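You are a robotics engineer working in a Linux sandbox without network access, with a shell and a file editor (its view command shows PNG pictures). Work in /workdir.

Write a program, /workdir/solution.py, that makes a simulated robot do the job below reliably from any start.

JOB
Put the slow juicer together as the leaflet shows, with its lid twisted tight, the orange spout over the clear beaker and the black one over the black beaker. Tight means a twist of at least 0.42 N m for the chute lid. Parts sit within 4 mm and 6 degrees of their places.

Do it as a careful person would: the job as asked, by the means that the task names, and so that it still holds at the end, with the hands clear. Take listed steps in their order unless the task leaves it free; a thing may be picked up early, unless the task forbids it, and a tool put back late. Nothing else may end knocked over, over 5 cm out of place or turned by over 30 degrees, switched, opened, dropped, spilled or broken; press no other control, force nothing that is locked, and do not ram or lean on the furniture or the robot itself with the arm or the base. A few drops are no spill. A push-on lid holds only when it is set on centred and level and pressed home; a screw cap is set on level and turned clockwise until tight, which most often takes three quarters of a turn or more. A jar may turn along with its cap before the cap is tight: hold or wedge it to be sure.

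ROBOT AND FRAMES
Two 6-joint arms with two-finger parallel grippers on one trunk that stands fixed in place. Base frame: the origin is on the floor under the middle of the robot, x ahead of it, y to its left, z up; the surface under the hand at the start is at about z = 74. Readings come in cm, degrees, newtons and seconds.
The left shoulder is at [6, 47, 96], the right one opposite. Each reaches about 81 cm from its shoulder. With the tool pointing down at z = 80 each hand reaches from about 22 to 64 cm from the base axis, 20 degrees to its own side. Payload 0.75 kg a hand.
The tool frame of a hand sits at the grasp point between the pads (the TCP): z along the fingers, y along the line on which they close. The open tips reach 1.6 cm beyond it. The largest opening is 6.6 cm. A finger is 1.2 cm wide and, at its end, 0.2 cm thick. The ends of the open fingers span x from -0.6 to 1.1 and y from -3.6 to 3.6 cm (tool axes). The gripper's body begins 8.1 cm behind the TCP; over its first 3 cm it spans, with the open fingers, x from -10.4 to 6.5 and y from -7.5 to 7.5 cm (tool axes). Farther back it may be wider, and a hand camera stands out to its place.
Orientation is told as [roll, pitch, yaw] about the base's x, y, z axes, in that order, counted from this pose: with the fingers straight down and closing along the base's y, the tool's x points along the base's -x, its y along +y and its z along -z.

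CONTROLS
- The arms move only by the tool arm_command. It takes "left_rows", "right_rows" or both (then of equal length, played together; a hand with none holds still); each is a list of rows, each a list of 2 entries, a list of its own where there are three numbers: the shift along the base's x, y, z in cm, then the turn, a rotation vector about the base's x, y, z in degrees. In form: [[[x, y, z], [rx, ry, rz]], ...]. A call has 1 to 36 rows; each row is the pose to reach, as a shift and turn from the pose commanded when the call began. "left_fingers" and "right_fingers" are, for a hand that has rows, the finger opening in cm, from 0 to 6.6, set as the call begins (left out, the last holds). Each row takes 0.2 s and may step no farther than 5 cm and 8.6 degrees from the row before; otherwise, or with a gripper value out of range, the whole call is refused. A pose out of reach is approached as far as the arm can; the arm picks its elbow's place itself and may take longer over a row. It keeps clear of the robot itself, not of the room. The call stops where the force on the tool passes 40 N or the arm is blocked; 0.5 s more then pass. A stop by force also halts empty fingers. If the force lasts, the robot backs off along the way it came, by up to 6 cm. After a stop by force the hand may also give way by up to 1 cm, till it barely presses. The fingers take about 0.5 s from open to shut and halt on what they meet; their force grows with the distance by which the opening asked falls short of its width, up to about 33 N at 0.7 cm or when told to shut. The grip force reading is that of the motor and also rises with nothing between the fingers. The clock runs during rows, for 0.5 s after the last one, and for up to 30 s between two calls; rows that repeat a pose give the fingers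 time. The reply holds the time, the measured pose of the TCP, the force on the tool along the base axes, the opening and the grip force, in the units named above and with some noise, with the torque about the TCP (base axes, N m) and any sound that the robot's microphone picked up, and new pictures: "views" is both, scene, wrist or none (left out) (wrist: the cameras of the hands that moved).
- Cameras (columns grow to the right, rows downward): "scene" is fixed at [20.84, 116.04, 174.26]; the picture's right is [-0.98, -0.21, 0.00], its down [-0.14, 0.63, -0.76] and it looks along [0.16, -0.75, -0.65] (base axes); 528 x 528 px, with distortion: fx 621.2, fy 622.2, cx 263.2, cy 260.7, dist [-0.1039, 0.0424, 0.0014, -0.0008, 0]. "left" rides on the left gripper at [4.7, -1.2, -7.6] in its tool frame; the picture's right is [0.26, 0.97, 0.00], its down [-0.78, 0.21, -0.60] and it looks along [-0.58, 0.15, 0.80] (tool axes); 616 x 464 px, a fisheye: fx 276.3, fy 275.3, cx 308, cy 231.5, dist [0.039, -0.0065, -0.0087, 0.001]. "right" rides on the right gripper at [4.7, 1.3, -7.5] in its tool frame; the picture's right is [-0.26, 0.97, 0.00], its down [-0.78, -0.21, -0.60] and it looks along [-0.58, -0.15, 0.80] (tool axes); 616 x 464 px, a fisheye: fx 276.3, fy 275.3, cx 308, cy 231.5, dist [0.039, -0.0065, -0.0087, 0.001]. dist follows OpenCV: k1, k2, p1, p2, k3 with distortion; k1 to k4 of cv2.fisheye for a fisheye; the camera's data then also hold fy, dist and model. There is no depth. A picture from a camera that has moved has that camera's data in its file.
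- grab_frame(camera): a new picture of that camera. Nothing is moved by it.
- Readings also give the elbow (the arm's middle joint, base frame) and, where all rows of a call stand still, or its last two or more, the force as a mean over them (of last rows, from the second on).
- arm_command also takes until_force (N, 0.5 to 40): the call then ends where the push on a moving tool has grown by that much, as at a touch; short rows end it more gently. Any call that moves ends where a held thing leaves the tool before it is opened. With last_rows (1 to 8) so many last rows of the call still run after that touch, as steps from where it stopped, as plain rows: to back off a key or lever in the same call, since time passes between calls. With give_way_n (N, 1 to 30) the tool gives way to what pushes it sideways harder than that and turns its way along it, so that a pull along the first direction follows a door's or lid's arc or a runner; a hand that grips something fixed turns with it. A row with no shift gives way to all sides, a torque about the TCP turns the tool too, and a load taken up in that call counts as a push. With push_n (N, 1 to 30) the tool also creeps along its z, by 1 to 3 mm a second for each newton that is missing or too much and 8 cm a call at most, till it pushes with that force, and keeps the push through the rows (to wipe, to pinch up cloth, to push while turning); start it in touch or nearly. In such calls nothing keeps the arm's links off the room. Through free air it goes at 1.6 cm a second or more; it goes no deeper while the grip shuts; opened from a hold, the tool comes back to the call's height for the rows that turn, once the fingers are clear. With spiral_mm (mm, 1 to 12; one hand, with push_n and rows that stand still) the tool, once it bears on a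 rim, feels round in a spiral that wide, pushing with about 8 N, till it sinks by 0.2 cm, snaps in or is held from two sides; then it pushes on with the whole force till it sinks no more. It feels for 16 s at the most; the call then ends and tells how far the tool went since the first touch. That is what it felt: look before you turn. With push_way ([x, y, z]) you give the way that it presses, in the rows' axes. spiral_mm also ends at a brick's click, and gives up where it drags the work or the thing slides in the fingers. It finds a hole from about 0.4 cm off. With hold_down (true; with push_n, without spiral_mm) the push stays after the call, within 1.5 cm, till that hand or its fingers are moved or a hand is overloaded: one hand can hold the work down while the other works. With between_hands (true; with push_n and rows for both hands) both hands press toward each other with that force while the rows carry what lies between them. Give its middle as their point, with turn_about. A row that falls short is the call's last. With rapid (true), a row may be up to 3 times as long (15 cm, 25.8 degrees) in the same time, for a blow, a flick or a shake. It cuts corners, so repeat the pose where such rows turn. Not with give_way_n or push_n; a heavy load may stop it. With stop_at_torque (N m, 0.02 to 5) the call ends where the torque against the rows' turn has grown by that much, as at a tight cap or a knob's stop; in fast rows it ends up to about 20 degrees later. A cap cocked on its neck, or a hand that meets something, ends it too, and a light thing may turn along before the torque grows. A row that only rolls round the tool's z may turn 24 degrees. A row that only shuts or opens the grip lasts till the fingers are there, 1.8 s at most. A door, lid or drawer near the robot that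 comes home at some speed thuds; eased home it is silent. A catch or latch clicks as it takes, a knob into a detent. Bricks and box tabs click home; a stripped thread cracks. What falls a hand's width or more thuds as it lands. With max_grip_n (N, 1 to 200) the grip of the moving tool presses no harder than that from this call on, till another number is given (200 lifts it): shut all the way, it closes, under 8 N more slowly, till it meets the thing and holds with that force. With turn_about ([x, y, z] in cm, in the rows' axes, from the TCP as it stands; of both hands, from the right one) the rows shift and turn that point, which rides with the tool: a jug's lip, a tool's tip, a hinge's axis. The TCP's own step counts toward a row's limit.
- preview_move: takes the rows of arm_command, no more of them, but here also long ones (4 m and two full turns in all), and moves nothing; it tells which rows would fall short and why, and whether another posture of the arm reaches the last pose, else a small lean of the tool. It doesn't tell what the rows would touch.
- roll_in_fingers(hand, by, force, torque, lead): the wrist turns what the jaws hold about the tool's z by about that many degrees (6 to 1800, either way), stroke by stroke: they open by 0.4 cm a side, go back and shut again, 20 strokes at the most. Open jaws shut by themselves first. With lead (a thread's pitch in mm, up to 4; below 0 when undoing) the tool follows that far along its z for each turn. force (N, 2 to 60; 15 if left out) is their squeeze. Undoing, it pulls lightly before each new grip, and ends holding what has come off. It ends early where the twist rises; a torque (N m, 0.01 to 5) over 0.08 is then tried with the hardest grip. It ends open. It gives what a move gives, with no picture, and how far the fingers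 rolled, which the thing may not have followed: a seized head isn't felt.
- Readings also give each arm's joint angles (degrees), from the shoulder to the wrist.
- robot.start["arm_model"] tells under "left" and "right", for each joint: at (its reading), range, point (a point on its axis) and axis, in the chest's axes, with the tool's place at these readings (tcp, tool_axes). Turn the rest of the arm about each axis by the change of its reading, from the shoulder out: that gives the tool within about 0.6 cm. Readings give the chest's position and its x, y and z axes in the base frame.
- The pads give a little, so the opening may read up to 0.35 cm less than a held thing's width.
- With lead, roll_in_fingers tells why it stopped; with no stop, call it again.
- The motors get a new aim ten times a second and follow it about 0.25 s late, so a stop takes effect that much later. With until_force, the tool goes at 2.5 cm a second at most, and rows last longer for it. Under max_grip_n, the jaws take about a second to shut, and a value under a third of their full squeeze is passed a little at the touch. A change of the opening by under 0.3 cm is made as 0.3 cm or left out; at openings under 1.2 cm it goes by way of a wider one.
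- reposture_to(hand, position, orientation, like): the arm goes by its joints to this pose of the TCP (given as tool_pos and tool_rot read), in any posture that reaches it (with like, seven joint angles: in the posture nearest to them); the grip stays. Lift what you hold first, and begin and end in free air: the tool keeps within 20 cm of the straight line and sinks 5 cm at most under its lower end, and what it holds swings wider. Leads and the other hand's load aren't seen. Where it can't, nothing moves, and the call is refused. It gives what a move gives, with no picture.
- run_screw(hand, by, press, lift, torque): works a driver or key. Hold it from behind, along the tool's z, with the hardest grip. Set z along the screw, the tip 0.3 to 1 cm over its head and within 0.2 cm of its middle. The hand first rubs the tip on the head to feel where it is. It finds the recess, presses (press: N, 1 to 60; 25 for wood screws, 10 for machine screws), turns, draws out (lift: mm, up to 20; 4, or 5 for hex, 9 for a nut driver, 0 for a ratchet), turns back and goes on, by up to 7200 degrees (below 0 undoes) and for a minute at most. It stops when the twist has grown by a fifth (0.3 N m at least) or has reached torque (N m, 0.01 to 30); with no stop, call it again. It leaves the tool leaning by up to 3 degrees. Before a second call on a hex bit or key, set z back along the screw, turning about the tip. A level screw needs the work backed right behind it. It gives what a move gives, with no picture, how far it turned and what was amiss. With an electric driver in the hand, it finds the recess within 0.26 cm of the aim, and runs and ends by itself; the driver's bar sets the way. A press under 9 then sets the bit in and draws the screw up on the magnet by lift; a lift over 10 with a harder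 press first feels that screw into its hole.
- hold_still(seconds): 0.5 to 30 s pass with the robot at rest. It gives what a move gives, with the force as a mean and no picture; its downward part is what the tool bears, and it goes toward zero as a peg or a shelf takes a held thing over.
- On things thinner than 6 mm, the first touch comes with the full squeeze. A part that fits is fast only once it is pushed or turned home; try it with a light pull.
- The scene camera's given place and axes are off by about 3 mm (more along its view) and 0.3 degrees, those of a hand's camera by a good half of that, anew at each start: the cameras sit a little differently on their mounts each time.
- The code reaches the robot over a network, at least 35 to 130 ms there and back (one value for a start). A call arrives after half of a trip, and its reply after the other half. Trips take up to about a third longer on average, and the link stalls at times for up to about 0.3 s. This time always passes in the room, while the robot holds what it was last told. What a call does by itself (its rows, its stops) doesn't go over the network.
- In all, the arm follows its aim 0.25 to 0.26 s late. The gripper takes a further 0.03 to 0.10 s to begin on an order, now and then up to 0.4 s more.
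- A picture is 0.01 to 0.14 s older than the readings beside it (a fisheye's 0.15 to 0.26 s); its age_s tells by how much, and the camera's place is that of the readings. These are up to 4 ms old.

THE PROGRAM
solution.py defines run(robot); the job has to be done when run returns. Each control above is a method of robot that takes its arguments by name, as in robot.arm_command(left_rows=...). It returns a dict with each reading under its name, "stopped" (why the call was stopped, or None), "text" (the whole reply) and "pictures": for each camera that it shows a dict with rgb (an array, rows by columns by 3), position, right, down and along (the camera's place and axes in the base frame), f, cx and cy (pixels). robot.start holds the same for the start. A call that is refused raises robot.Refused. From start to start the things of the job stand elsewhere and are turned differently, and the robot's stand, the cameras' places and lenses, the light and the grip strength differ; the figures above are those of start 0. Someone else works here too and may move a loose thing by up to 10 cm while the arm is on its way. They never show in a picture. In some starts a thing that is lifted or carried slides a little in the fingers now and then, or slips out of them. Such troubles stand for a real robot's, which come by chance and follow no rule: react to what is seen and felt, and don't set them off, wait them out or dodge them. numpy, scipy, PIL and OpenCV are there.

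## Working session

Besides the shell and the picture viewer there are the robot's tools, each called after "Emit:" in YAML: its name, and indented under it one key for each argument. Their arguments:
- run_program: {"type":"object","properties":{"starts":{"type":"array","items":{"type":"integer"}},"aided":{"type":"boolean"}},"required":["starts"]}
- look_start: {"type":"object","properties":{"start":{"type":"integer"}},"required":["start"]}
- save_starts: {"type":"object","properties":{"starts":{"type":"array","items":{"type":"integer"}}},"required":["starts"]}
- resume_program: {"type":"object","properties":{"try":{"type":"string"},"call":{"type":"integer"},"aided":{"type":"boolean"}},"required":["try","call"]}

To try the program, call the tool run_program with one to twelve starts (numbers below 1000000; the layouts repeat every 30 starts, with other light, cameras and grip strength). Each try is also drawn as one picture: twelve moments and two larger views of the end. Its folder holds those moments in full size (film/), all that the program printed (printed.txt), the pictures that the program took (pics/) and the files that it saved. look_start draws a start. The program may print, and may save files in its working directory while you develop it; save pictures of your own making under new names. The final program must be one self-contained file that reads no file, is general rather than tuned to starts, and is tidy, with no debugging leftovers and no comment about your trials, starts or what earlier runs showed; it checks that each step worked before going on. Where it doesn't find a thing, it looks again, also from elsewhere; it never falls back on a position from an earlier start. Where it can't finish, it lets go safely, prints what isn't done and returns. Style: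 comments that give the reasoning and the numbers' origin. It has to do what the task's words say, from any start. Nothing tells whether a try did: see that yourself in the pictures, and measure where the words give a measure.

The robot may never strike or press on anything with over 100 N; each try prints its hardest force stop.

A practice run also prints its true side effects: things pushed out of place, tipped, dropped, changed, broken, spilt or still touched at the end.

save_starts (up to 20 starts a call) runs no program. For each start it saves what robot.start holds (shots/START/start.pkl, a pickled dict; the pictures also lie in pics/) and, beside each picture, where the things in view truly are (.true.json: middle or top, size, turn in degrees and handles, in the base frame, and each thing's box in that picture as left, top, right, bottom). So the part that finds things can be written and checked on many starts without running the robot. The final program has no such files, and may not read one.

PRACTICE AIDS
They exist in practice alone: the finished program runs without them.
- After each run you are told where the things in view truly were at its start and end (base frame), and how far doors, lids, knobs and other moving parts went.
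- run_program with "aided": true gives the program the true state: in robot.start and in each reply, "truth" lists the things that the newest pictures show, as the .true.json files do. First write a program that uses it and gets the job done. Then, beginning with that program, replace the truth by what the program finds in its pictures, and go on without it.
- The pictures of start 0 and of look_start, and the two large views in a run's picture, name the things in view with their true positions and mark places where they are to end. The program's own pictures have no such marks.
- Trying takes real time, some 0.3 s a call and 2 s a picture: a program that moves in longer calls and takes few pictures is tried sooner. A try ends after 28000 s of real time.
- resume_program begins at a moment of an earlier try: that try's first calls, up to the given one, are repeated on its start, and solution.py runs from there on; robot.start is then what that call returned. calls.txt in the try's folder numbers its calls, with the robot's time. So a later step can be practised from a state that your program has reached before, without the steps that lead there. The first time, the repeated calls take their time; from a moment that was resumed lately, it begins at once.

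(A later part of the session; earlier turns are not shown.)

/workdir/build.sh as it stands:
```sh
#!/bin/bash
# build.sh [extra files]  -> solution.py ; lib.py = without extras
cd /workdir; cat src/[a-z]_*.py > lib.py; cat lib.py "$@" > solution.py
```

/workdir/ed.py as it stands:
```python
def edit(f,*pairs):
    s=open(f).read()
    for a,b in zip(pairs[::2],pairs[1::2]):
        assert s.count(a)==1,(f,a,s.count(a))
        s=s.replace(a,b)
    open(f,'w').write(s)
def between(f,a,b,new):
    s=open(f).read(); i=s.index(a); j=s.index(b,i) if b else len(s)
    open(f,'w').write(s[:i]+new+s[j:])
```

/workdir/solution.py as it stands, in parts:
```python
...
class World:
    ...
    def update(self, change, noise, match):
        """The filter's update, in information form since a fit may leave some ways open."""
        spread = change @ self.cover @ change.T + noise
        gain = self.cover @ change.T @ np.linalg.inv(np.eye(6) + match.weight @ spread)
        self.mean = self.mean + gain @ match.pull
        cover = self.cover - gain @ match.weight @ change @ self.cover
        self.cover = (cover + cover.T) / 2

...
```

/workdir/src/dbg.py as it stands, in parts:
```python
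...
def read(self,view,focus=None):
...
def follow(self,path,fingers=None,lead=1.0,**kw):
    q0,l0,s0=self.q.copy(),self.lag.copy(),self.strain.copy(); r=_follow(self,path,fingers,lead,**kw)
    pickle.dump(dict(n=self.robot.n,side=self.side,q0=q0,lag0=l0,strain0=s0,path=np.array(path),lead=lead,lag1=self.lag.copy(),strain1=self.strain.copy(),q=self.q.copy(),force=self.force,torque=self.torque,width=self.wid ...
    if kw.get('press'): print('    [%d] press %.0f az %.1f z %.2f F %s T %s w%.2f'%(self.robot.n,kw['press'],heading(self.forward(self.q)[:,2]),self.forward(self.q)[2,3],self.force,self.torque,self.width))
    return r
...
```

```bash
cd /workdir; cat src/a_geom.py src/c_shapes.py
```

```text
"""Puts the slow juicer together as its leaflet shows.

Units are cm, degrees and newtons; poses are 4 x 4 matrices in the base frame.
"""
import collections
import contextlib
import itertools

import cv2
import numpy as np
from scipy.ndimage import distance_transform_edt, maximum_filter
from scipy.spatial.transform import Rotation


# ---------------------------------------------------------------- geometry

UP = np.array([0.0, 0.0, 1.0])
TOOL_DOWN = np.diag([-1.0, 1.0, -1.0])  # the tool's axes at roll = pitch = yaw = 0


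def turn(vector):
    """Matrix of a rotation vector."""
    return cv2.Rodrigues(np.radians(np.asarray(vector, float)))[0]


def turn_of(matrix):
    """Rotation vector of a matrix."""
    return Rotation.from_matrix(matrix[:3, :3]).as_rotvec(degrees=True)


def about_y(angle):
    c, s = np.cos(np.radians(angle)), np.sin(np.radians(angle))
    return np.array([[c, 0, s], [0, 1, 0], [-s, 0, c]])


def about_z(angle):
    c, s = np.cos(np.radians(angle)), np.sin(np.radians(angle))
    return np.array([[c, -s, 0], [s, c, 0], [0, 0, 1]])


def pose(position=(0, 0, 0), axes=None):
    result = np.eye(4)
    result[:3, 3] = position
    if axes is not None:
        result[:3, :3] = axes
    return result


def inverse(t):
    return pose(-t[:3, :3].T @ t[:3, 3], t[:3, :3].T)


def nudge(step):
    """Pose of a small step: three shifts, then a rotation vector."""
    return pose(step[:3], turn(step[3:]))


def step_of(t):
    return np.r_[t[:3, 3], turn_of(t)]


def shifted(t, shift):
    return pose(t[:3, 3] + shift, t[:3, :3])


def swung(t, about, angle):
    """A pose turned about the upright line through the origin of another."""
    return pose(about[:3, 3], about_z(angle)) @ shifted(t, -about[:3, 3])


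def apply(t, points):
    return np.asarray(points, float) @ t[:3, :3].T + t[:3, 3]


def unit(v):
    return v / (np.linalg.norm(v, axis=-1, keepdims=True) + 1e-12)


def heading(v):
    return np.degrees(np.arctan2(v[1], v[0]))


def toward(angle):
    return about_z(angle)[:, 0]


def wrap(angle):
    return (angle + 180) % 360 - 180


def lean(t):
    """Angle between a pose's z axis and the vertical."""
    return np.degrees(np.arccos(np.clip(t[2, 2], -1, 1)))


def doubt(deviations, place, pivot):
    """Covariance, in a pose's own frame, of shifts and turns along the room's axes; the turns
    are about a pivot in that frame."""
    root = np.kron(np.eye(2), place[:3, :3].T) * deviations
    root[:3] += np.radians(np.cross(pivot, root[3:].T)).T
    return root @ root.T


def tool_axes(azimuth, tilt):
    """Fingers tilted from straight down towards an azimuth, closing along a level line."""
    return about_z(azimuth) @ about_y(-tilt) @ TOOL_DOWN


class Trouble(Exception):
    """A step did not work; the message says which."""



# ---------------------------------------------------------------- the parts' shapes

SPACING = 0.4  # between the points at which an edge is looked for
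UNSEEN, OTHER, TOP, DARK, PALE, RED, ORANGE = range(7)  # colours; TOP is the table's


def circle(radius, height, count, first=0, last=360, middle=(0, 0)):
    a = np.radians(first + (last - first) * (np.arange(count) + 0.5) / count)
    return np.c_[middle[0] + radius * np.cos(a), middle[1] + radius * np.sin(a),
                 np.full(count, height)]


def ring(radius, height, first=0, last=360, faces=None):
    """A round edge. A row of an edge holds a point, its tangent and the normals of the two
    faces that meet there; if those are given (by their rise), it only counts as an outline."""
    count = int(np.radians(last - first) * max(radius / SPACING, 4))
    normals = [circle(np.cos(a), np.sin(a), count, first, last) * (faces is not None)
               for a in np.radians(faces or (0, 0))]
    return np.hstack([circle(radius, height, count, first, last),
                      circle(1, 0, count, first + 90, last + 90), *normals])


def hoop(inner, outer, low, high, *arc):
    """The outline of a hoop; where two of its faces show, they are too alike to tell apart."""
    return [ring(inner, low, *arc, faces=(180, -90)), ring(outer, low, *arc, faces=(-90, 0)),
            ring(outer, high, *arc, faces=(0, 90)), ring(inner, high, *arc, faces=(90, 180))]


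def line(begin, end, faces=(np.zeros(3), np.zeros(3))):
    way = np.subtract(end, begin, dtype=float)
    count = int(np.linalg.norm(way) / SPACING) + 1
    points = begin + way * ((np.arange(count) + 0.5) / count)[:, None]
    return np.c_[points, np.tile(np.r_[unit(way), faces[0], faces[1]], (count, 1))]


def prism(corners, low, high):
    """Edges of an upright prism, its corners given anticlockwise."""
    corners = np.c_[corners, np.zeros(len(corners))]
    after = np.roll(corners, -1, axis=0)
    sides = unit(np.cross(after - corners, UP))
    edges = []
    for a, b, side, before in zip(corners, after, sides, np.roll(sides, 1, axis=0)):
        edges += [line(a + low * UP, b + low * UP, (side, -UP)),
                  line(a + high * UP, b + high * UP, (side, UP)),
                  line(a + low * UP, a + high * UP, (side, before))]
    return np.vstack(edges)


def block(first, last, half, low, high, inner):
    """Edges of a box along x, less those of the end (0 or 1) by which it is fixed."""
    edges = prism([(first, -half), (last, -half), (last, half), (first, half)], low, high)
    return edges[abs(edges[:, 0] - (first, last)[inner]) > 0.01]


def helix(turns, heights, radii):
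    """Points and tangents of a right-handed helix from the x axis on, its radius by height."""
    shares = np.linspace(0, 1, 48 * turns)
    z = heights[0] + shares * (heights[-1] - heights[0])
    a, r = 2 * np.pi * turns * shares, np.interp(z, heights, radii)
    points = np.c_[r * np.cos(a), r * np.sin(a), z]
    return np.c_[points, unit(np.gradient(points, axis=0))]


class Shape:
    """A part in its own frame, whose origin is the middle of its underside.

    walls: lines of (radius, height) that, turned about the axis, hide what lies behind them;
        a third number shifts the axis along x
    edges: the edges that show well
    flanks: (radius, height, radius, height) of the walls whose outline shows well
    mark: a colour and points that have it, by which it is told from the other parts
    slants: the angles at which it may come to lie after a fall; flat parts stay upright
    sole: its mark from beneath, if it may come to stand on its head
    keys: more such marks, each with a weight, that tell how it is turned
    bulk: (x, radius, height) of upright cylinders that enclose it, if one is too coarse
    bead: the middle line of a round bead on it, and that bead's radius
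    inside: a shape that shows through its walls from close by
    """

    def __init__(self, walls, edges, flanks, mark,
                 slants=(), sole=None, keys=(), bulk=None, bead=None, inside=None):
        self.walls = np.array([[*a[:2], *b[:2], sum(a[2:])]
                               for wall in walls for a, b in zip(wall, wall[1:])])
        self.edges = np.vstack(edges)
        self.flanks, self.mark, self.sole, self.keys = flanks, mark, sole, keys
        self.slants, self.bead, self.inside = slants, bead, inside
        self.radius = self.walls[:, [0, 2]].max()
        self.height = self.walls[:, [1, 3]].max()
        self.reach = np.hypot(self.edges[:, 0], self.edges[:, 1]).max()
        self.bulk = bulk or [(0, self.reach, self.height)]
        self.round = not bead and not any(x for x, _, _ in self.bulk)
        self.skin = np.vstack([circle(r, z, 14, middle=(x, 0))
                               for x, r, top in self.bulk for z in (0, top)])
        self.middle = UP * self.height / 2

    def resting(self, axes):
        """Its pose with these axes, its middle over the origin and its lowest point at 0."""
        r, z = self.walls[:, :4].reshape(-1, 2).T
        height = (r * np.hypot(*axes[2, :2]) - z * axes[2, 2]).max()
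        if self.bead:
            height = max(height, self.bead[1] - (self.bead[0][:, :3] @ axes[2]).min())
        return pose(UP * height - axes @ self.middle * [1, 1, 0], axes)

    def fallen(self):
        """Its poses on the table after a fall, other than upright."""
        ways = [*itertools.product(range(0, 360, 30), self.slants), *[(0, 180)] * bool(self.sole)]
        return [self.resting(about_z(angle) @ about_y(slant)) for angle, slant in ways]

    def outline(self, eye):
        """Points and tangents of the edges that may show from a place."""
        way = eye - self.edges[:, :3]
        facing = (way * self.edges[:, 6:9]).sum(1) * (way * self.edges[:, 9:]).sum(1)
        edges = [self.edges[facing <= 0]]
        for r1, z1, r2, z2 in self.flanks:
            grazing = (r1 + (r2 - r1) * (eye[2] - z1) / (z2 - z1)) / np.hypot(eye[0], eye[1])
            for side in (-1, 1) if abs(grazing) < 0.95 else ():
                out = toward(heading(eye) + side * np.degrees(np.arccos(grazing)))
                edges.append(line(r1 * out + z1 * UP, r2 * out + z2 * UP))
        edges = [edge[:, :6] for edge in edges]
        if self.bead:
            middle, radius = self.bead
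            out = radius * unit(np.cross(middle[:, 3:], eye - middle[:, :3]))
            edges += [middle + np.c_[side * out, 0 * out] for side in (-1, 1)]
        return np.hsplit(np.vstack(edges), 2)

    def hides(self, eye, points):
        """Which lines of sight pass through a wall (each a cone, or flat)."""
        r1, z1, r2, z2, shift = self.walls.T[:, :, None]
        length = np.linalg.norm(eye - points, axis=1)
        (x, y, z), (dx, dy, dz) = points.T, (eye - points).T / length
        x = x - shift
        slope = (r2 - r1) / np.where(z2 == z1, 1e-5, z2 - z1)
        r, dr = r1 + slope * (z - z1), slope * dz
        a = dx * dx + dy * dy - dr * dr + 1e-12
        b = x * dx + y * dy - r * dr
        root = np.sqrt(np.maximum(b * b - a * (x * x + y * y - r * r), 0))
        hidden = np.zeros(len(points), bool)
        for t in ((root - b) / a, (-root - b) / a):
            share = (z + t * dz - z1) / np.where(z2 == z1, 1e-5, z2 - z1)
            hidden |= ((root > 0.01) & (t > 0.15) & (t < length)
                       & (share > 0) & (share < 1)).any(0)
        if self.bead:
            to = self.bead[0][:, None, :3] - points
            t = (to * np.c_[dx, dy, dz]).sum(2)
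            hidden |= ((t > 0.5) & ((to**2).sum(2) - t**2 < (0.95 * self.bead[1]) ** 2)).any(0)
        return hidden


class Stack:
    """Shapes, each with its pose, taken as one. Fitted alone, a part might take a neighbour's
    rim for its own."""

    inside = None

    def __init__(self, parts):
        self.parts = [(shape, place, np.linalg.inv(place)) for shape, place in parts]

    def outline(self, eye):
        edges = [(place, shape.outline(apply(back, eye))) for shape, place, back in self.parts]
        return (np.vstack([apply(place, points) for place, (points, _) in edges]),
                np.vstack([tangents @ place[:3, :3].T for place, (_, tangents) in edges]))

    def hides(self, eye, points):
        hidden = np.zeros(len(points), bool)
        for shape, _, back in self.parts:
            hidden[~hidden] = shape.hides(apply(back, eye), apply(back, points[~hidden]))
        return hidden


def rim(gap):
    """Half of the rim on the base's deck, and the gap for a spout at which it begins."""
    first, last = gap + 22.5, gap + 157.5
    ends = [line(r * toward(a) + DECK * UP, r * toward(a) + (DECK + 0.66) * UP,
                 (toward(a + face), out * toward(a)))
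            for a, face in ((first, -90), (last, 90)) for r, out in ((5.22, -1), (5.56, 1))]
    return [ring(5.56, DECK, gap - 20, gap + 20), *ends,
            *hoop(5.22, 5.56, DECK, DECK + 0.66, first, last)]


def beaker(colour):
    """Through the clear one, the inner side of the wall shows more strongly than the outer."""
    inner = [(0, 0.3), (2.58, 0.3), (2.58, 6.48)]
    inside = Shape([inner], [ring(2.58, 0.3, faces=(-90, 0))], [(2.58, 0.3, 2.58, 6.2)], None)
    return Shape([[*inner[1:], (2.87, 6.48), (2.87, 0), (0, 0)]],
                 [ring(2.87, 0), ring(2.87, 6.48), ring(2.58, 6.48)], [(2.87, 0, 2.87, 6.48)],
                 (colour, np.r_[circle(2.2, 0.6, 10), circle(2.2, 6.0, 10)]),
                 slants=[90], inside=inside if colour == PALE else None)


def auger():
    """A domed body with a knob, and three turns of a round flight whose ends are cut off."""
    body = [(2.43, 0), (2.52, 3.47), (1.45, 5.64), (0.76, 6.05), (0.76, 7.62)]
    flanks = [(*a, *b) for a, b in zip(body, body[1:])]
    rises = [np.degrees(np.arctan2(r1 - r2, z2 - z1)) for r1, z1, r2, z2 in flanks]
    flight, thick = helix(3, [0.49, 3.47, 5.25], [2.52, 2.56, 1.74]), 0.29
    cut = ring(thick, 0)[::2, [0, 2, 1, 3, 5, 4, 6, 7, 8, 9, 10, 11]]  # upright, in the x-z plane
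    return Shape([[(0, 0), *body, (0, 7.62)]],
                 [ring(*body[0], faces=(-90, 0)), ring(*body[1], faces=rises[:2]),
                  ring(*body[2], faces=rises[1:3]), ring(*body[3]), ring(*body[4]),
                  *(cut + np.r_[end, np.zeros(9)] for end in flight[[0, -1], :3])], flanks,
                 (ORANGE, np.r_[circle(1.9, 0.7, 10), circle(1.9, 3.5, 10), circle(0.3, 7, 3)]),
                 slants=[90, 113], bulk=[(0, 2.85, 5.5), (0, 0.8, 7.7)], bead=(flight, thick))


TRAY = np.vstack([circle(3.56, 0, 6, a - 9, a + 99, (x * 9.78, y * 2.6))[:, :2]
                  for a, x, y in ((0, 1, 1), (90, -1, 1), (180, -1, -1), (270, 1, -1))])
SEAT = 9.15  # from the base's axis to the middle of a beaker's seat
DECK = 9.48  # height of the base's top

# The sizes were measured on the parts. The base's x axis points to the juice beaker's seat,
# and the chamber's along its orange spout.
SHAPES = {
    "base": Shape(
        [[(5.56, 1.1), (5.56, DECK + 0.66), (5.22, DECK + 0.66), (5.22, DECK), (0.67, DECK),
          (0.67, 13.05), (0.4, 13.4)],
         *([(3.1, 1.1, x), (3.1, 1.6, x), (3.35, 1.6, x)] for x in (-SEAT, SEAT))],
        [prism(TRAY, 0.08, 1.13), ring(5.59, 1.13), *rim(0), *rim(180)],
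        [(5.56, 1.13, 5.56, DECK), (0.67, 10.8, 0.67, 13.0)],
        (RED, np.r_[circle(4.2, DECK, 12), circle(2.5, DECK, 6)]),
        bulk=[(0, 5.7, 10.3), (0, 0.7, 13.5), (-8, 6.8, 1.6), (0, 6.8, 1.4), (8, 6.8, 1.6)]),
    "pulp beaker": beaker(DARK),
    "juice beaker": beaker(PALE),
    "seal": Shape(
        [[(0.77, 0), (1.46, 0), (1.5, 0.84), (1.42, 0.95), (0.77, 0.86), (0.77, 0)]],
        [ring(1.46, 0), ring(1.5, 0.84), ring(1.42, 0.95, faces=(45, 90)), ring(0.77, 0.86)],
        [(1.5, 0.1, 1.5, 0.85)],
        (ORANGE, circle(1.15, 0.8, 12))),
    "chamber": Shape(
        [[(1.64, 0), (4.99, 0), (4.99, 7.39), (4.7, 7.39), (4.7, 0.1), (1.64, 0.1)]],
        [ring(4.99, 0), ring(4.99, 7.39), ring(4.7, 7.39), ring(1.64, 0.1),
         block(4.95, 6.52, 1.66, 0, 1.48, inner=0), block(6.52, 8.74, 0.91, 0, 1.51, inner=0),
         block(-8.76, -4.95, 1.65, 0, 2.51, inner=1)],
        [(4.99, 0, 4.99, 7.39)],
        (PALE, np.r_[circle(4.3, 0.4, 14), circle(3.0, 0.4, 10)]),
        keys=[(ORANGE, line((5.5, 0, 1), (8.4, 0, 1)), 1.0),
              (DARK, line((-8.4, 0, 1.5), (-5.5, 0, 1.5)), 0.4)],  # much else is dark, too
        bulk=[(0, 5.05, 7.5), (5.6, 1.9, 1.5), (7.8, 1.3, 1.5), (-7.3, 2.3, 2.6)]),
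    "cage": Shape(
        [[(4.06, 0), (4.38, 0), (4.38, 0.66), (4.06, 0.66), (4.06, 0)],
         [(4.12, 5.49), (4.52, 5.49), (4.52, 6.33), (4.12, 6.33), (4.12, 5.49)]],
        [*hoop(4.06, 4.38, 0, 0.66), *hoop(4.12, 4.52, 5.49, 6.33)], [],
        (PALE, np.r_[circle(4.2, 0.4, 12), circle(4.35, 6.0, 20)])),
    "strainer": Shape(
        [[(1.65, 0), (3.3, 0), (3.87, 5.81), (4.0, 5.81), (4.0, 6.73), (3.7, 6.73),
          (3.08, 0.26), (1.65, 0.26)]],
        [ring(3.3, 0), ring(4.0, 5.81), ring(4.0, 6.73), ring(3.7, 6.73), ring(1.65, 0.26),
         ring(1.65, 0, faces=(180, -90))],
        [(3.3, 0, 3.87, 5.81), (4.0, 5.81, 4.0, 6.73)],
        (DARK, circle(3.55, 6.2, 20)), slants=[83], sole=(DARK, circle(2.5, 0, 20))),
    "auger": auger(),
    "lid": Shape(
        [[(2.1, 0.9), (5.48, 0), (5.48, 1.21), (2.37, 1.21), (2.37, 6.49), (2.1, 6.49),
          (2.1, 0.9)]],
        [ring(5.48, 0), ring(5.48, 1.21), ring(2.37, 1.21), ring(2.37, 6.49), ring(2.1, 6.49)],
        [(5.48, 0, 5.48, 1.21), (2.37, 1.21, 2.37, 6.49)],
        (PALE, np.r_[circle(4.8, 1.21, 16), circle(3.5, 1.21, 10)]),
        bulk=[(0, 5.55, 1.3), (0, 2.4, 6.6)]),
    "funnel": Shape(
        [[(2.45, 0), (2.75, 0), (2.75, 1.2), (4.56, 3.27), (4.27, 3.27), (2.52, 1.43),
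          (2.09, 1.43), (2.45, 0)]],
        [ring(2.75, 0), ring(4.56, 3.27), ring(2.09, 1.43)],
        [(2.75, 0, 2.75, 1.2), (2.75, 1.2, 4.56, 3.25)],
        (RED, circle(3.8, 2.9, 20))),
    "pusher": Shape(
        [[(0, 0), (1.86, 0), (1.9, 4.78), (2.3, 4.78), (2.3, 5.1), (1.06, 5.1),
          (1.06, 6.6), (1.35, 7.05), (1.35, 7.66), (0, 7.66)]],
        [ring(1.86, 0), ring(2.3, 4.78), ring(2.3, 5.1), ring(1.06, 5.1), ring(1.35, 7.66)],
        [(1.9, 0.1, 1.9, 4.78), (1.06, 5.1, 1.06, 6.6), (1.35, 7.05, 1.35, 7.66)],
        (DARK, np.r_[circle(1.4, 0.6, 8), circle(1.7, 5.0, 8), circle(0.7, 7.2, 4)]), slants=[85]),
}

# A finger, section by section from its tip (tool axes): z, x from, x to, how far its inner
# side lies behind the pad, and its thickness.
FINGER = np.array([[1.7, -0.1, 0.8, 0, 0.15], [-3.3, -2.0, 1.75, 0.25, 2.0],
                   [-4.4, -2.5, 2.6, 0.3, 2.3], [-5.5, -2.7, 2.8, 0.35, 2.4],
                   [-8.0, -2.2, 2.2, 0.6, 2.5]])


def finger_sections(opening, side, levels):
    """The four corners of one finger's sections at these levels of the tool's z."""
    low, high, inset, thick = (np.interp(-levels, -FINGER[:, 0], c) for c in FINGER.T[1:])
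    inner = opening / 2 + inset
    return np.stack([np.c_[x, side * y, levels] for x in (low, high)
                     for y in (inner, inner + thick)], axis=1)
```

```bash
cd /workdir; cat src/d_view.py; ./build.sh; wc solution.py; awk 'length>100' solution.py; python -m pyflakes solution.py 2>&1 | head; grep -n "truth\|open(\|pickle\|print(" solution.py
```

```text
# ---------------------------------------------------------------- pictures

BINS = 8  # edges are told apart by their direction, in steps of 180 / BINS degrees


def camera_pose(picture):
    u, _, vt = np.linalg.svd(np.array([picture["right"], picture["down"], picture["along"]]).T)
    return pose(picture["position"], u @ vt)


class View:
    """A picture of a hand's camera: its edges and colours, less what the fingers hide."""

    def __init__(self, picture, arm):
        self.arm = arm
        self.focus = np.array([picture["f"], picture["fy"]])
        self.middle = np.array([picture["cx"], picture["cy"]])
        self.bend = np.r_[picture["dist"][3::-1], 1]
        self.rgb = cv2.GaussianBlur(np.asarray(picture["rgb"], np.float32), (0, 0), 0.8)
        self.size = np.array(self.rgb.shape[1::-1])
        self.free = self.find_free()
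        self.gaps = self.find_edges()
        self.colours = self.find_colours()
        self.back = None  # from the room's frame to the camera's, once the picture is read

    def project(self, points):
        """Pixels of points in the camera's frame, by OpenCV's fisheye model."""
        off = np.hypot(points[..., 0], points[..., 1]) + 1e-9
        angle = np.minimum(np.arctan2(off, points[..., 2]), 1.5)
        scale = angle * np.polyval(self.bend, angle * angle) / off
        return points[..., :2] * scale[..., None] * self.focus + self.middle

    def at(self, image, pixels, *layer):
        """An image's values at pixels; outside, those of its rim, which counts as hidden."""
        index = np.clip(pixels + 0.5, 0, self.size - 1).astype(int)
        return image[(*layer, index[..., 1], index[..., 0])]

    def find_free(self):
        free = np.zeros(self.rgb.shape[:2], np.uint8)
        cv2.circle(free, self.middle.astype(int).tolist(), int(self.size[0] / 2), 1, -1)
        free[[0, -1]] = free[:, [0, -1]] = 0
        for side in (-1, 1):
            sections = finger_sections(self.arm.width, side, np.linspace(1.7, -8, 20))
            corners = self.project(apply(inverse(self.arm.mount), sections)).astype(np.int32)
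            for pair in zip(corners, corners[1:]):
                cv2.fillConvexPoly(free, cv2.convexHull(np.vstack(pair)), 0)
        # The camera sits up to 2 mm off its given place, some 6 px at the fingers.
        return cv2.erode(free, cv2.getStructuringElement(cv2.MORPH_ELLIPSE, (15, 15))) > 0

    def find_edges(self):
        """For each direction, every pixel's distance to the nearest edge that runs so."""
        dx, dy = (cv2.Sobel(self.rgb, cv2.CV_32F, *d, scale=1 / 8) for d in ((1, 0), (0, 1)))
        xx, yy, xy = (dx * dx).sum(2), (dy * dy).sum(2), (dx * dy).sum(2)
        angle = 0.5 * np.arctan2(2 * xy, xx - yy)
        # Contrast is taken relative to brightness, so that edges in the shade count too.
        strength = np.sqrt(xx + yy) * 250 / (self.rgb.mean(2) + 120)
        self.faint = max(3.5, 3.5 * np.percentile(strength[self.free], 35))
        gx, gy = ((20 * strength * f(angle)).astype(np.int16) for f in (np.cos, np.sin))
        edge = (cv2.Canny(gx, gy, 20 * self.faint, 32 * self.faint, L2gradient=True) > 0)
        edge &= self.free
        step = angle * BINS / np.pi
        return np.array([cv2.distanceTransform(
            (~edge | (abs((step - k + BINS / 2) % BINS - BINS / 2) > 1)).astype(np.uint8),
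            cv2.DIST_L2, 3) for k in range(BINS)])

    def gap(self, pixels, normals):
        """How far from each pixel the nearest edge with that normal is."""
        bins = np.round(np.arctan2(normals[..., 1], normals[..., 0]) * BINS / np.pi).astype(int)
        return self.at(self.gaps, pixels, bins % BINS)

    def offsets(self, pixels, normals, reach):
        """How far along each normal the nearest edge lies, to a fraction of a pixel."""
        steps = np.arange(-reach - 1.5, reach + 1.6, 0.5)
        across = pixels[:, None] + steps[:, None] * normals[:, None]
        along = normals[:, None, ::-1] * [1, -1]
        strip = np.mean([cv2.remap(self.rgb, (across + k * along).astype(np.float32), None,
                                   cv2.INTER_LINEAR) for k in (-1.5, 0, 1.5)], axis=0)
        slope = np.linalg.norm(strip[:, 4:] - strip[:, :-4], axis=2) / 2
        before, here, after = slope[:, :-2], slope[:, 1:-1], slope[:, 2:]
        contrast = here * 250 / (strip[:, 3:-3].mean(2) + 120) / self.faint
        peak = (here >= before) & (here > after) & (contrast > 0.8)
        worth = peak * np.minimum(contrast, 4) * np.exp(-(steps[3:-3] / reach) ** 2)
        best = np.arange(len(pixels)), worth.argmax(1)
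        fine = (before - after)[best] / np.minimum((before + after - 2 * here)[best], -1e-6)
        return np.where(peak.any(1), steps[3:-3][best[1]] + fine / 4, np.inf)

    def find_colours(self):
        """Names each pixel's colour. Cast and brightness differ from camera to camera and
        across a picture, so all is taken relative to the yellow of the table near by."""
        small = self.rgb[::4, ::4]
        red, green, blue = np.moveaxis(small, 2, 0)
        yellow = (self.free[::4, ::4] & (np.minimum(red, green) > 1.12 * blue)
                  & (green > 0.75 * red)) * (green / 255) ** 4
        sums = cv2.GaussianBlur(np.dstack([small, np.ones_like(red)]) * yellow[..., None],
                                (0, 0), 10)
        sums += 0.02 * sums.mean((0, 1)) + 1e-6 * np.float32([190, 180, 120, 1])
        top = cv2.resize(sums[..., :3] / sums[..., 3:], self.size)
        red, green, blue = np.moveaxis((self.rgb + 10) / (top + 10), 2, 0)
        warm, cold = np.log(red / green), np.log(blue / green)
        # The bounds lie between the values that the parts show in all kinds of light.
        return np.select(
            [~self.free, warm > 0.68, (warm > 0.22) & (cold < -0.15), warm > 0.22,
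             green < 0.44, cold > 0.07, cold > -0.3],
            [UNSEEN, RED, ORANGE, OTHER, DARK, PALE, TOP], OTHER)

    def in_sight(self, shape, place, others):
        """The edges of a part that neither the fingers nor others hide, and their share."""
        eye = inverse(place)[:3, 3]
        points, tangents = shape.outline(eye)
        own = ~shape.hides(eye, points)
        points, tangents = points[own], tangents[own]
        if shape.inside and np.linalg.norm(eye) < 25:
            points, tangents = map(np.vstack, zip((points, tangents), shape.inside.outline(eye)))
        seen = apply(place, points)
        keep = self.at(self.free, self.project(seen))
        for other, other_place in others:
            back = inverse(other_place)
            keep[keep] = ~other.hides(back[:3, 3], apply(back, seen[keep]))
        return points[keep], tangents[keep], keep.mean()

    def share_of(self, colour, points):
        """The share of points (camera frame) that have a colour, and the share that show."""
        found = self.at(self.colours, self.project(points))
        shown = (found != UNSEEN).mean(-1)
        return (found == colour).mean(-1) / np.maximum(shown, 0.3), shown


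class Match:
    """A part's edges fitted to a picture, from a guess of its pose in the camera's frame.

    step: from the guess to the fitted pose; weight: the inverse of the covariance with which
    the picture alone gives that step, and pull: the step so given, times that weight;
    count: how many points of its edges should show, and shown: what share of all that is;
    share, sharp, close: the share of those that have an edge within 1.5 px, that have a clear
    one, and that have one within some 0.6 px.
    """

    def __init__(self, view, shape, guess, spread, others=()):
        self.view, self.shape, self.guess, self.others = view, shape, guess, others
        self.prior = np.linalg.inv(spread)
        self.step, self.pull, self.weight = np.zeros(6), np.zeros(6), np.zeros((6, 6))
        self.change = None  # how the guess changes with the state of the filter that made it
        self.share = self.sharp = self.close = self.count = self.shown = 0
        if self.search(np.linalg.cholesky(spread)):
            self.refine()
        self.pose = guess @ nudge(self.step)

    def sample(self):
        """Pixels and normals of the edges in sight, and how the pixels move with the step."""
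        place = self.guess @ nudge(self.step)
        points, tangents, self.shown = self.view.in_sight(self.shape, place, self.others)
        pixels, self.count = self.view.project(apply(place, points)), len(points)
        way = unit(self.view.project(apply(place, points + 0.01 * tangents)) - pixels)
        moves = [self.view.project(apply(self.guess @ nudge(self.step + small), points)) - pixels
                 for small in 0.01 * np.eye(6)]
        return pixels, way[:, ::-1] * [1, -1], np.stack(moves, axis=2) / 0.01

    def search(self, root):
        """Tries many poses, then more around the best, each round finer than the last."""
        dice = np.random.default_rng(0)
        kept = np.zeros((1, 6))
        for scale in (1.3, 0.6, 0.3, 0.15, 0.07):
            pixels, normals, moves = self.sample()
            if self.count < 12:
                return False
            few = slice(None, None, self.count // 120 + 1)
            pixels, normals, moves = pixels[few], normals[few], moves[few]
            slack = np.sqrt(((np.einsum("ni,nij->nj", normals, moves) @ root) ** 2).sum(1).mean())
            slack = np.clip(0.35 * scale * slack, 1.2, 8)
            tries = np.r_[kept, kept[dice.integers(len(kept), size=700)]
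                          + scale * dice.standard_normal((700, 6)) @ root.T]
            moved = pixels + ((tries - self.step) @ moves.reshape(-1, 6).T).reshape(
                len(tries), -1, 2)
            gaps = self.view.gap(moved, normals)
            # A full match is worth about as much as a step of ten standard deviations.
            worth = (50 * (1 / (1 + (gaps / slack) ** 2)).mean(1)
                     - 0.5 * ((tries @ self.prior) * tries).sum(1))
            kept = tries[np.argsort(-worth)[:int(6 + 20 * scale)]]
            self.step = kept[0]
        return True

    def refine(self):
        """Gauss-Newton steps on the edges' distances; those far off count for little."""
        for reach in (4, 3, 2.5, 2):
            pixels, normals, moves = self.sample()
            if self.count < 12:
                self.share = 0
                return
            offsets = self.view.offsets(pixels, normals, reach)
            self.share = np.mean(abs(offsets) < 1.5)
            self.close = np.mean(1 / (1 + (offsets / 0.6) ** 2))
            self.sharp = np.mean(self.view.gap(pixels, normals) < 1.6)
            found = np.isfinite(offsets)
            rows, offsets = np.einsum("ni,nij->nj", normals, moves)[found], offsets[found]
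            # Neighbouring points err alike, so each is given a standard deviation of 1.5 px.
            weighted = rows.T / (1 + (2.5 * offsets / reach) ** 2) / 1.5**2
            self.weight = weighted @ rows
            self.pull = weighted @ offsets + self.weight @ self.step
            self.step = np.linalg.solve(self.weight + self.prior, self.pull)

    def holds(self):
        """A true fit finds two thirds of its edges or more; clutter gives about half."""
        return self.quality() > 0.625

    def quality(self):
        enough = self.count >= 80 or (self.count >= 25 and self.shown > 0.3)
        return enough * (self.share + self.sharp) / 2

    def likeness(self):
        """How much this looks like the part on the table: edges, colour, table nearly all round."""
        view, beneath = self.view, inverse(self.pose)[2, 3] < 0
        colour, points = beneath and self.shape.sole or self.shape.mark
        if self.shown < 0.7 or self.count < 20:
            return 0.0
        inside = view.share_of(colour, apply(self.pose, points))[0]
        pixels = view.project(apply(self.pose, self.shape.edges[:, :3]))
        ways = circle(1, 0, 40)[:, :2]
        around = view.at(view.colours, pixels[(pixels @ ways.T).argmax(0)] + 4 * ways)
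        around = (around == TOP).sum() / max((around != UNSEEN).sum(), 28)
        return self.share * np.sqrt(self.sharp * inside * min(around / 0.8, 1))
  2063  13275 104440 solution.py
python3.13: No module named pyflakes
1966:                print("Trying again:", trouble)
1984:                print("Trying again:", trouble)
2052:                print("Trying again:", trouble)
2061:        print("Stopped: %s. Not done: %s." % (trouble, ", ".join(job.left)))
```

```bash
cd /workdir; python - <<'E'
import ast,re,collections
s=open('solution.py').read(); t=ast.parse(s)
loads=collections.Counter(); defs=set()
for n in ast.walk(t):
    if isinstance(n,ast.Name): (loads.update([n.id]) if isinstance(n.ctx,ast.Load) else defs.add(n.id))
    elif isinstance(n,ast.Attribute): (loads.update([n.attr]) if isinstance(n.ctx,ast.Load) else defs.add(n.attr))
    elif isinstance(n,(ast.FunctionDef,ast.ClassDef)): defs.add(n.name)
    elif isinstance(n,ast.arg): defs.add(n.arg)
print('unused',sorted(d for d in defs if not loads[d]))
print('triple blanks',[s[:m.start()].count('\n') for m in re.finditer(r'\n\n\n\n',s)])
for f in ast.walk(t):
    if isinstance(f,ast.FunctionDef):
        l={n.id for n in ast.walk(f) if isinstance(n,ast.Name) and isinstance(n.ctx,ast.Load)}
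        u=({n.id for n in ast.walk(f) if isinstance(n,ast.Name) and isinstance(n.ctx,ast.Store)}|{a.arg for a in f.args.args})-l-{'_','self'}
        if u: print(f.name,u)
E
grep -n -i "trial\|start [0-9]\|earlier run\|debug" solution.py; grep -n squeeze solution.py src/dbg.py | cut -c1-120
```

```text
unused ['_', '__init__', 'run', 'squeeze']
triple blanks []
solution.py:148:        self.squeeze = reply[self.side + "_finger_force"]
src/dbg.py:62:    pickle.dump(dict(n=self.robot.n,side=self.side,q0=q0,lag0=l0,strain0=s0,path=np.array(path),lead=lead,
```

```bash
cd /workdir; python - <<'E'
from ed import *
edit('src/b_arm.py','''        self.squeeze = reply[self.side + "_finger_force"]\n''','')
edit('src/dbg.py','grip=self.squeeze,','')
E
./build.sh; cmp lib.py solution.py && python -c "import solution; print('ok')"; cp -r src old/src_044; cp solution.py old/solution_044.py; md5sum solution.py
```

```text
ok
c300a48759a52145ecf26b222a6826e1  solution.py
```

Emit:
run_program:
  starts: [300,301,302,303,304,305,306,307,308,309,310,311]

```text
start 300: the program ran to its end; ended at 616 s after 452 calls; force stops 0; side effects: none; picture: runs/044_start300/film.png
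truly, at the start (base frame, cm): juice beaker middle [44.0, -38.0, 77.3], turned 17.0 degrees; pulp beaker middle [38.2, 21.1, 77.3], turned 124.0 degrees; shaft seal middle [43.4, 36.8, 74.5], turned -70.0 degrees; juicing chamber middle [53.6, 26.9, 77.7], turned -5.0 degrees; wiper cage middle [51.3, -25.1, 77.2], turned -90.0 degrees; strainer cone middle [54.9, -39.0, 77.4], turned 152.0 degrees; auger middle [31.2, -19.7, 77.8], turned 73.0 degrees; feed funnel middle [34.5, 3.1, 75.7], turned 175.0 degrees; food pusher middle [63.9, -18.2, 77.9], turned 125.0 degrees; chute lid middle [44.0, 48.1, 77.3], turned 119.0 degrees; slow juicer base middle [48.0, -2.0, 80.7], turned -90.0 degrees
truly, at the end (base frame, cm): juice beaker middle [48.0, -11.1, 78.5], turned -174.0 degrees; pulp beaker middle [48.1, 7.2, 78.5], turned -17.0 degrees; juicing chamber middle [48.0, -2.1, 87.2], turned -92.0 degrees; feed funnel middle [48.0, -2.1, 97.3], turned -83.0 degrees; food pusher middle [48.1, -2.1, 96.4], turned 176.0 degrees; chute lid middle [48.0, -2.1, 93.5], turned -140.0 degrees

start 301: the program ran to its end; ended at 667 s after 475 calls; force stops 0; side effects: none; picture: runs/044_start301/film.png
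truly, at the start (base frame, cm): juice beaker middle [29.0, -25.7, 77.3], turned -127.0 degrees; pulp beaker middle [55.3, 64.7, 77.3], turned 173.0 degrees; shaft seal middle [24.4, 34.2, 74.5], turned 156.0 degrees; juicing chamber middle [44.2, 46.1, 77.7], turned -89.0 degrees; wiper cage middle [28.4, 7.2, 77.2], turned -78.0 degrees; strainer cone middle [63.0, -15.5, 77.4], turned 102.0 degrees; auger middle [44.5, -0.9, 77.8], turned 155.0 degrees; feed funnel middle [57.1, 26.5, 75.7], turned 86.0 degrees; food pusher middle [53.9, 13.0, 77.9], turned 22.0 degrees; chute lid middle [36.2, 64.5, 77.3], turned 55.0 degrees; slow juicer base middle [43.0, 18.0, 80.7], turned -90.0 degrees
truly, at the end (base frame, cm): juice beaker middle [43.1, 8.9, 78.5], turned 130.0 degrees; pulp beaker middle [43.0, 27.1, 78.5], turned 2.0 degrees; juicing chamber middle [43.1, 18.0, 87.2], turned -92.0 degrees; feed funnel middle [43.1, 18.0, 97.3], turned 68.0 degrees; food pusher middle [43.0, 18.0, 96.4], turned 162.0 degrees; chute lid middle [43.1, 18.0, 93.5], turned 146.0 degrees; long post middle [48.0, -75.5, 81.7], turned -90.0 degrees; long post middle [48.0, -80.5, 81.7], turned -90.0 degrees
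Trying again: the right hand did not get there: stopped in row 5 (right hand): the held thing left the tool; the commanded pose is now the measured one
Trying again: the right hand can't reach there
Trying again: the right hand did not get there: stopped in row 23 (right hand): the held thing left the tool; the commanded pose is now the measured one
Trying again: the strainer has moved

start 302: the program ran to its end; ended at 615 s after 451 calls; force stops 0; side effects: none; picture: runs/044_start302/film.png
truly, at the start (base frame, cm): juice beaker middle [38.2, -29.8, 77.3], turned 7.0 degrees; pulp beaker middle [59.2, 50.0, 77.3], turned -157.0 degrees; shaft seal middle [48.6, 47.3, 74.5], turned 0.0 degrees; juicing chamber middle [51.6, 34.1, 77.7], turned -78.0 degrees; wiper cage middle [55.3, -21.9, 77.2], turned 117.0 degrees; strainer cone middle [36.1, -4.6, 77.4], turned -163.0 degrees; auger middle [43.9, -18.9, 77.8], turned 106.0 degrees; feed funnel middle [35.0, 33.3, 75.7], turned 67.0 degrees; food pusher middle [35.0, -21.5, 77.9], turned -139.0 degrees; chute lid middle [38.0, 54.5, 77.3], turned 112.0 degrees; slow juicer base middle [53.0, 8.0, 80.7], turned -90.0 degrees
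truly, at the end (base frame, cm): juice beaker middle [53.0, -1.2, 78.5], turned -63.0 degrees; pulp beaker middle [53.1, 17.1, 78.5], turned 53.0 degrees; juicing chamber middle [53.1, 7.9, 87.2], turned -92.0 degrees; feed funnel middle [53.1, 7.9, 97.3], turned -13.0 degrees; food pusher middle [53.2, 8.0, 96.4], turned -69.0 degrees; chute lid middle [53.1, 7.9, 93.5], turned 108.0 degrees

start 303: the program ran to its end; ended at 604 s after 450 calls; force stops 0; side effects: none; picture: runs/044_start303/film.png
truly, at the start (base frame, cm): juice beaker middle [29.7, -36.1, 77.3], turned -119.0 degrees; pulp beaker middle [47.8, 45.2, 77.3], turned 22.0 degrees; shaft seal middle [58.3, 13.8, 74.5], turned 93.0 degrees; juicing chamber middle [48.7, 27.0, 77.7], turned -90.0 degrees; wiper cage middle [66.9, -13.4, 77.2], turned 83.0 degrees; strainer cone middle [41.0, -42.1, 77.4], turned -85.0 degrees; auger middle [35.6, -5.8, 77.8], turned -102.0 degrees; feed funnel middle [33.4, 32.3, 75.7], turned 151.0 degrees; food pusher middle [52.3, -36.1, 77.9], turned 93.0 degrees; chute lid middle [35.6, 52.2, 77.3], turned -106.0 degrees; slow juicer base middle [48.0, 3.0, 80.7], turned -90.0 degrees
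truly, at the end (base frame, cm): juice beaker middle [48.0, -6.1, 78.5], turned 179.0 degrees; pulp beaker middle [48.1, 12.1, 78.5], turned -158.0 degrees; juicing chamber middle [48.0, 3.2, 87.2], turned -91.0 degrees; feed funnel middle [48.0, 3.2, 97.3], turned 69.0 degrees; food pusher middle [48.1, 3.3, 96.4], turned -140.0 degrees; chute lid middle [48.0, 3.2, 93.5], turned -18.0 degrees

start 304: the program ran to its end; ended at 554 s after 426 calls; force stops 0; side effects: none; picture: runs/044_start304/film.png
truly, at the start (base frame, cm): juice beaker middle [29.9, -33.1, 77.3], turned 31.0 degrees; pulp beaker middle [34.5, 27.2, 77.3], turned 129.0 degrees; shaft seal middle [55.1, 33.9, 74.5], turned -112.0 degrees; juicing chamber middle [46.2, 23.3, 77.7], turned 89.0 degrees; wiper cage middle [62.6, -30.4, 77.2], turned 90.0 degrees; strainer cone middle [31.5, -17.7, 77.4], turned 37.0 degrees; auger middle [39.0, -37.4, 77.8], turned 162.0 degrees; feed funnel middle [31.9, 6.9, 75.7], turned -91.0 degrees; food pusher middle [42.3, -52.1, 77.9], turned -29.0 degrees; chute lid middle [40.6, 42.9, 77.3], turned 113.0 degrees; slow juicer base middle [48.0, -7.0, 80.7], turned -90.0 degrees
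truly, at the end (base frame, cm): juice beaker middle [48.1, -16.1, 78.5], turned -29.0 degrees; pulp beaker middle [48.0, 2.1, 78.5], turned -130.0 degrees; juicing chamber middle [47.9, -7.1, 87.2], turned -92.0 degrees; feed funnel middle [47.9, -7.2, 97.3], turned -44.0 degrees; food pusher middle [48.0, -7.0, 96.4], turned -89.0 degrees; chute lid middle [47.9, -7.1, 93.5], turned 64.0 degrees

start 305: the program ran to its end; ended at 577 s after 444 calls; force stops 0; side effects: none; picture: runs/044_start305/film.png
truly, at the start (base frame, cm): juice beaker middle [62.2, -34.0, 77.3], turned -143.0 degrees; pulp beaker middle [58.9, 50.4, 77.3], turned -2.0 degrees; shaft seal middle [38.8, 14.2, 74.5], turned -20.0 degrees; juicing chamber middle [56.4, 30.7, 77.7], turned -85.0 degrees; wiper cage middle [38.0, 0.9, 77.2], turned -61.0 degrees; strainer cone middle [49.9, -29.9, 77.4], turned 53.0 degrees; auger middle [55.3, -18.7, 77.8], turned -18.0 degrees; feed funnel middle [42.7, 27.0, 75.7], turned 165.0 degrees; food pusher middle [64.6, -17.4, 77.9], turned -173.0 degrees; chute lid middle [36.6, 45.9, 77.3], turned 6.0 degrees; slow juicer base middle [53.0, 3.0, 80.7], turned -90.0 degrees
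truly, at the end (base frame, cm): juice beaker middle [53.1, -6.2, 78.5], turned -63.0 degrees; pulp beaker middle [53.0, 12.1, 78.5], turned -92.0 degrees; juicing chamber middle [53.1, 3.1, 87.2], turned -90.0 degrees; feed funnel middle [53.2, 3.1, 97.3], turned 100.0 degrees; food pusher middle [53.3, 3.1, 96.4], turned -114.0 degrees; chute lid middle [53.1, 3.1, 93.5], turned 116.0 degrees

start 306: the program ran to its end; ended at 587 s after 481 calls; force stops 0; side effects: none; picture: runs/044_start306/film.png
truly, at the start (base frame, cm): juice beaker middle [55.1, -20.4, 77.3], turned 88.0 degrees; pulp beaker middle [58.9, 49.1, 77.3], turned -146.0 degrees; shaft seal middle [46.3, 37.0, 74.5], turned -137.0 degrees; juicing chamber middle [61.7, 36.5, 77.7], turned -175.0 degrees; wiper cage middle [44.8, -36.9, 77.2], turned 78.0 degrees; strainer cone middle [65.8, -25.4, 77.4], turned 40.0 degrees; auger middle [32.8, -7.8, 77.8], turned 118.0 degrees; feed funnel middle [38.4, 5.5, 75.7], turned 4.0 degrees; food pusher middle [57.9, -10.8, 77.9], turned -39.0 degrees; chute lid middle [40.8, 52.8, 77.3], turned -156.0 degrees; slow juicer base middle [53.0, 8.0, 80.7], turned -90.0 degrees
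truly, at the end (base frame, cm): juice beaker middle [53.0, -1.1, 78.5], turned 84.0 degrees; pulp beaker middle [53.1, 17.1, 78.5], turned 113.0 degrees; juicing chamber middle [53.0, 8.1, 87.2], turned -91.0 degrees; feed funnel middle [53.0, 8.1, 97.3], turned -22.0 degrees; food pusher middle [53.0, 8.0, 96.4], turned -67.0 degrees; chute lid middle [53.0, 8.1, 93.5], turned -58.0 degrees

start 307: the program ran to its end; ended at 614 s after 458 calls; force stops 0; side effects: none; picture: runs/044_start307/film.png
truly, at the start (base frame, cm): juice beaker middle [30.8, -30.8, 77.3], turned 161.0 degrees; pulp beaker middle [61.1, 41.6, 77.3], turned -108.0 degrees; shaft seal middle [33.4, 30.8, 74.5], turned -47.0 degrees; juicing chamber middle [55.8, 24.4, 77.7], turned -122.0 degrees; wiper cage middle [48.8, -28.9, 77.2], turned -138.0 degrees; strainer cone middle [67.9, -13.1, 77.4], turned -104.0 degrees; auger middle [41.3, -50.4, 77.8], turned 129.0 degrees; feed funnel middle [32.5, 11.7, 75.7], turned -118.0 degrees; food pusher middle [34.0, -12.4, 77.9], turned 130.0 degrees; chute lid middle [46.4, 46.9, 77.3], turned -138.0 degrees; slow juicer base middle [48.0, -2.0, 80.7], turned -90.0 degrees
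truly, at the end (base frame, cm): juice beaker middle [48.1, -11.1, 78.5], turned 91.0 degrees; pulp beaker middle [48.0, 7.1, 78.5], turned 132.0 degrees; juicing chamber middle [48.1, -2.0, 87.2], turned -93.0 degrees; feed funnel middle [48.1, -2.1, 97.3], turned -77.0 degrees; food pusher middle [48.1, -1.9, 96.4], turned 39.0 degrees; chute lid middle [48.1, -2.0, 93.5], turned -32.0 degrees

start 308: the program ran to its end; ended at 573 s after 447 calls; force stops 0; side effects: none; picture: runs/044_start308/film.png
truly, at the start (base frame, cm): juice beaker middle [53.3, -34.8, 77.3], turned -23.0 degrees; pulp beaker middle [51.2, 57.5, 77.3], turned -105.0 degrees; shaft seal middle [35.0, 46.8, 74.5], turned -69.0 degrees; juicing chamber middle [57.7, 35.5, 77.7], turned -139.0 degrees; wiper cage middle [62.8, -12.6, 77.2], turned -157.0 degrees; strainer cone middle [47.3, -19.7, 77.4], turned 21.0 degrees; auger middle [34.8, -10.1, 77.8], turned -125.0 degrees; feed funnel middle [33.2, 20.3, 75.7], turned 89.0 degrees; food pusher middle [29.1, -33.5, 77.9], turned -126.0 degrees; chute lid middle [34.8, 57.7, 77.3], turned 85.0 degrees; slow juicer base middle [48.0, 8.0, 80.7], turned -90.0 degrees
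truly, at the end (base frame, cm): juice beaker middle [48.0, -1.1, 78.5], turned -43.0 degrees; pulp beaker middle [48.1, 17.1, 78.5], turned 54.0 degrees; juicing chamber middle [48.1, 8.0, 87.2], turned -92.0 degrees; feed funnel middle [48.2, 8.0, 97.3], turned 28.0 degrees; food pusher middle [48.2, 8.0, 96.4], turned 135.0 degrees; chute lid middle [48.1, 8.0, 93.5], turned 164.0 degrees

start 309: the program ran to its end; ended at 578 s after 461 calls; force stops 0; side effects: none; picture: runs/044_start309/film.png
truly, at the start (base frame, cm): juice beaker middle [26.1, -30.3, 77.3], turned 103.0 degrees; pulp beaker middle [54.9, 38.9, 77.3], turned 111.0 degrees; shaft seal middle [30.4, 28.7, 74.5], turned 152.0 degrees; juicing chamber middle [44.0, 23.4, 77.7], turned -99.0 degrees; wiper cage middle [60.6, -17.5, 77.2], turned -46.0 degrees; strainer cone middle [48.4, -36.0, 77.4], turned -57.0 degrees; auger middle [30.6, -46.3, 77.8], turned 55.0 degrees; feed funnel middle [28.6, 13.2, 75.7], turned -127.0 degrees; food pusher middle [30.6, -7.8, 77.9], turned -138.0 degrees; chute lid middle [31.2, 42.2, 77.3], turned -83.0 degrees; slow juicer base middle [43.0, -2.0, 80.7], turned -90.0 degrees
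truly, at the end (base frame, cm): juice beaker middle [43.1, -11.1, 78.5], turned 42.0 degrees; pulp beaker middle [43.0, 7.1, 78.5], turned 101.0 degrees; juicing chamber middle [43.1, -2.0, 87.2], turned -91.0 degrees; feed funnel middle [43.0, -2.0, 97.3], turned -88.0 degrees; food pusher middle [43.1, -2.0, 96.4], turned -49.0 degrees; chute lid middle [43.1, -2.0, 93.5], turned -84.0 degrees

start 310: the program ran to its end; ended at 559 s after 431 calls; force stops 0; side effects: none; picture: runs/044_start310/film.png
truly, at the start (base frame, cm): juice beaker middle [31.2, -27.2, 77.3], turned 91.0 degrees; pulp beaker middle [45.7, 58.2, 77.3], turned 136.0 degrees; shaft seal middle [50.2, 14.1, 74.5], turned -142.0 degrees; juicing chamber middle [43.0, 40.2, 77.7], turned -68.0 degrees; wiper cage middle [56.8, -3.2, 77.2], turned 149.0 degrees; strainer cone middle [49.2, -26.4, 77.4], turned -117.0 degrees; auger middle [26.6, -10.7, 77.8], turned 115.0 degrees; feed funnel middle [24.0, 21.9, 75.7], turned -157.0 degrees; food pusher middle [24.3, 0.5, 77.9], turned 78.0 degrees; chute lid middle [23.4, 50.3, 77.3], turned -90.0 degrees; slow juicer base middle [38.0, 13.0, 80.7], turned -90.0 degrees
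truly, at the end (base frame, cm): juice beaker middle [38.0, 3.8, 78.5], turned -118.0 degrees; pulp beaker middle [38.0, 22.1, 78.5], turned -74.0 degrees; juicing chamber middle [38.1, 12.9, 87.2], turned -92.0 degrees; feed funnel middle [38.1, 12.9, 97.3], turned -25.0 degrees; food pusher middle [38.2, 12.9, 96.4], turned 148.0 degrees; chute lid middle [38.1, 12.9, 93.5], turned -22.0 degrees; juicer leaflet middle [62.8, 40.1, 87.3], turned -92.0 degrees; long post middle [43.0, -80.5, 81.7], turned -90.0 degrees

start 311: the program ran to its end; ended at 550 s after 419 calls; force stops 0; side effects: none; picture: runs/044_start311/film.png
truly, at the start (base frame, cm): juice beaker middle [33.7, -23.9, 77.3], turned 98.0 degrees; pulp beaker middle [44.7, 66.0, 77.3], turned 65.0 degrees; shaft seal middle [59.4, 59.2, 74.5], turned -70.0 degrees; juicing chamber middle [47.6, 34.7, 77.7], turned 1.0 degrees; wiper cage middle [25.4, 18.5, 77.2], turned 179.0 degrees; strainer cone middle [47.7, -20.3, 77.4], turned -168.0 degrees; auger middle [28.3, -14.4, 77.8], turned 28.0 degrees; feed funnel middle [28.9, 34.7, 75.7], turned -1.0 degrees; food pusher middle [43.8, -6.8, 77.9], turned 63.0 degrees; chute lid middle [30.8, 50.8, 77.3], turned 81.0 degrees; slow juicer base middle [43.0, 13.0, 80.7], turned -90.0 degrees
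truly, at the end (base frame, cm): juice beaker middle [43.0, 3.9, 78.5], turned 38.0 degrees; pulp beaker middle [43.1, 22.2, 78.5], turned 14.0 degrees; juicing chamber middle [43.0, 13.0, 87.2], turned -92.0 degrees; feed funnel middle [43.0, 13.0, 97.3], turned 57.0 degrees; food pusher middle [42.9, 13.0, 96.4], turned 74.0 degrees; chute lid middle [43.0, 13.0, 93.5], turned 55.0 degrees; long post middle [48.0, -80.5, 81.7], turned -90.0 degrees
Trying again: the strainer has moved
```

```bash
cd /workdir; export OMP_NUM_THREADS=1; cat hid.py; rm -f v/a.png; python hid.py 044 300 301 302 303 304 305; ls -la v/a.png
```

```text
import sys,glob,os
from PIL import Image, ImageDraw
# hid.py RUN starts... -> pictures that follow a long run of calls (= after each set-down)
run=sys.argv[1]; rows=[]
for s in sys.argv[2:]:
    d=f'runs/{run}_start{s}'
    L=[l.split() for l in open(d+'/calls.txt')]
    grabs=[int(l[0]) for l in L if l[3]=='grab_frame']
    pics=sorted([p for p in glob.glob(d+'/pics/*.png') if not os.path.basename(p).startswith('000')], key=lambda p:int(os.path.basename(p).split('_')[0]))
    gaps=[(g-h,g,p) for h,g,p in zip(grabs,grabs[1:],pics[1:])]
    lid=max(gaps)[1]
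    sel=[(g,p) for n,g,p in gaps if n>=13 and 95<g]
    rows.append([(f'{s} call {g}',p) for g,p in sel][:7])
W,H=270,204
im=Image.new('RGB',(7*W,len(rows)*H))
for r,row in enumerate(rows):
    for c,(t,p) in enumerate(row):
        x=Image.open(p).convert('RGB').crop((120,0,520,302)).resize((W,H)); ImageDraw.Draw(x).text((4,H-12),t,fill=(0,255,0)); im.paste(x,(c*W,r*H))
im.save('v/a.png')
-rw-r--r-- 1 agent agent 3457241 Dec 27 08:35 v/a.png
```

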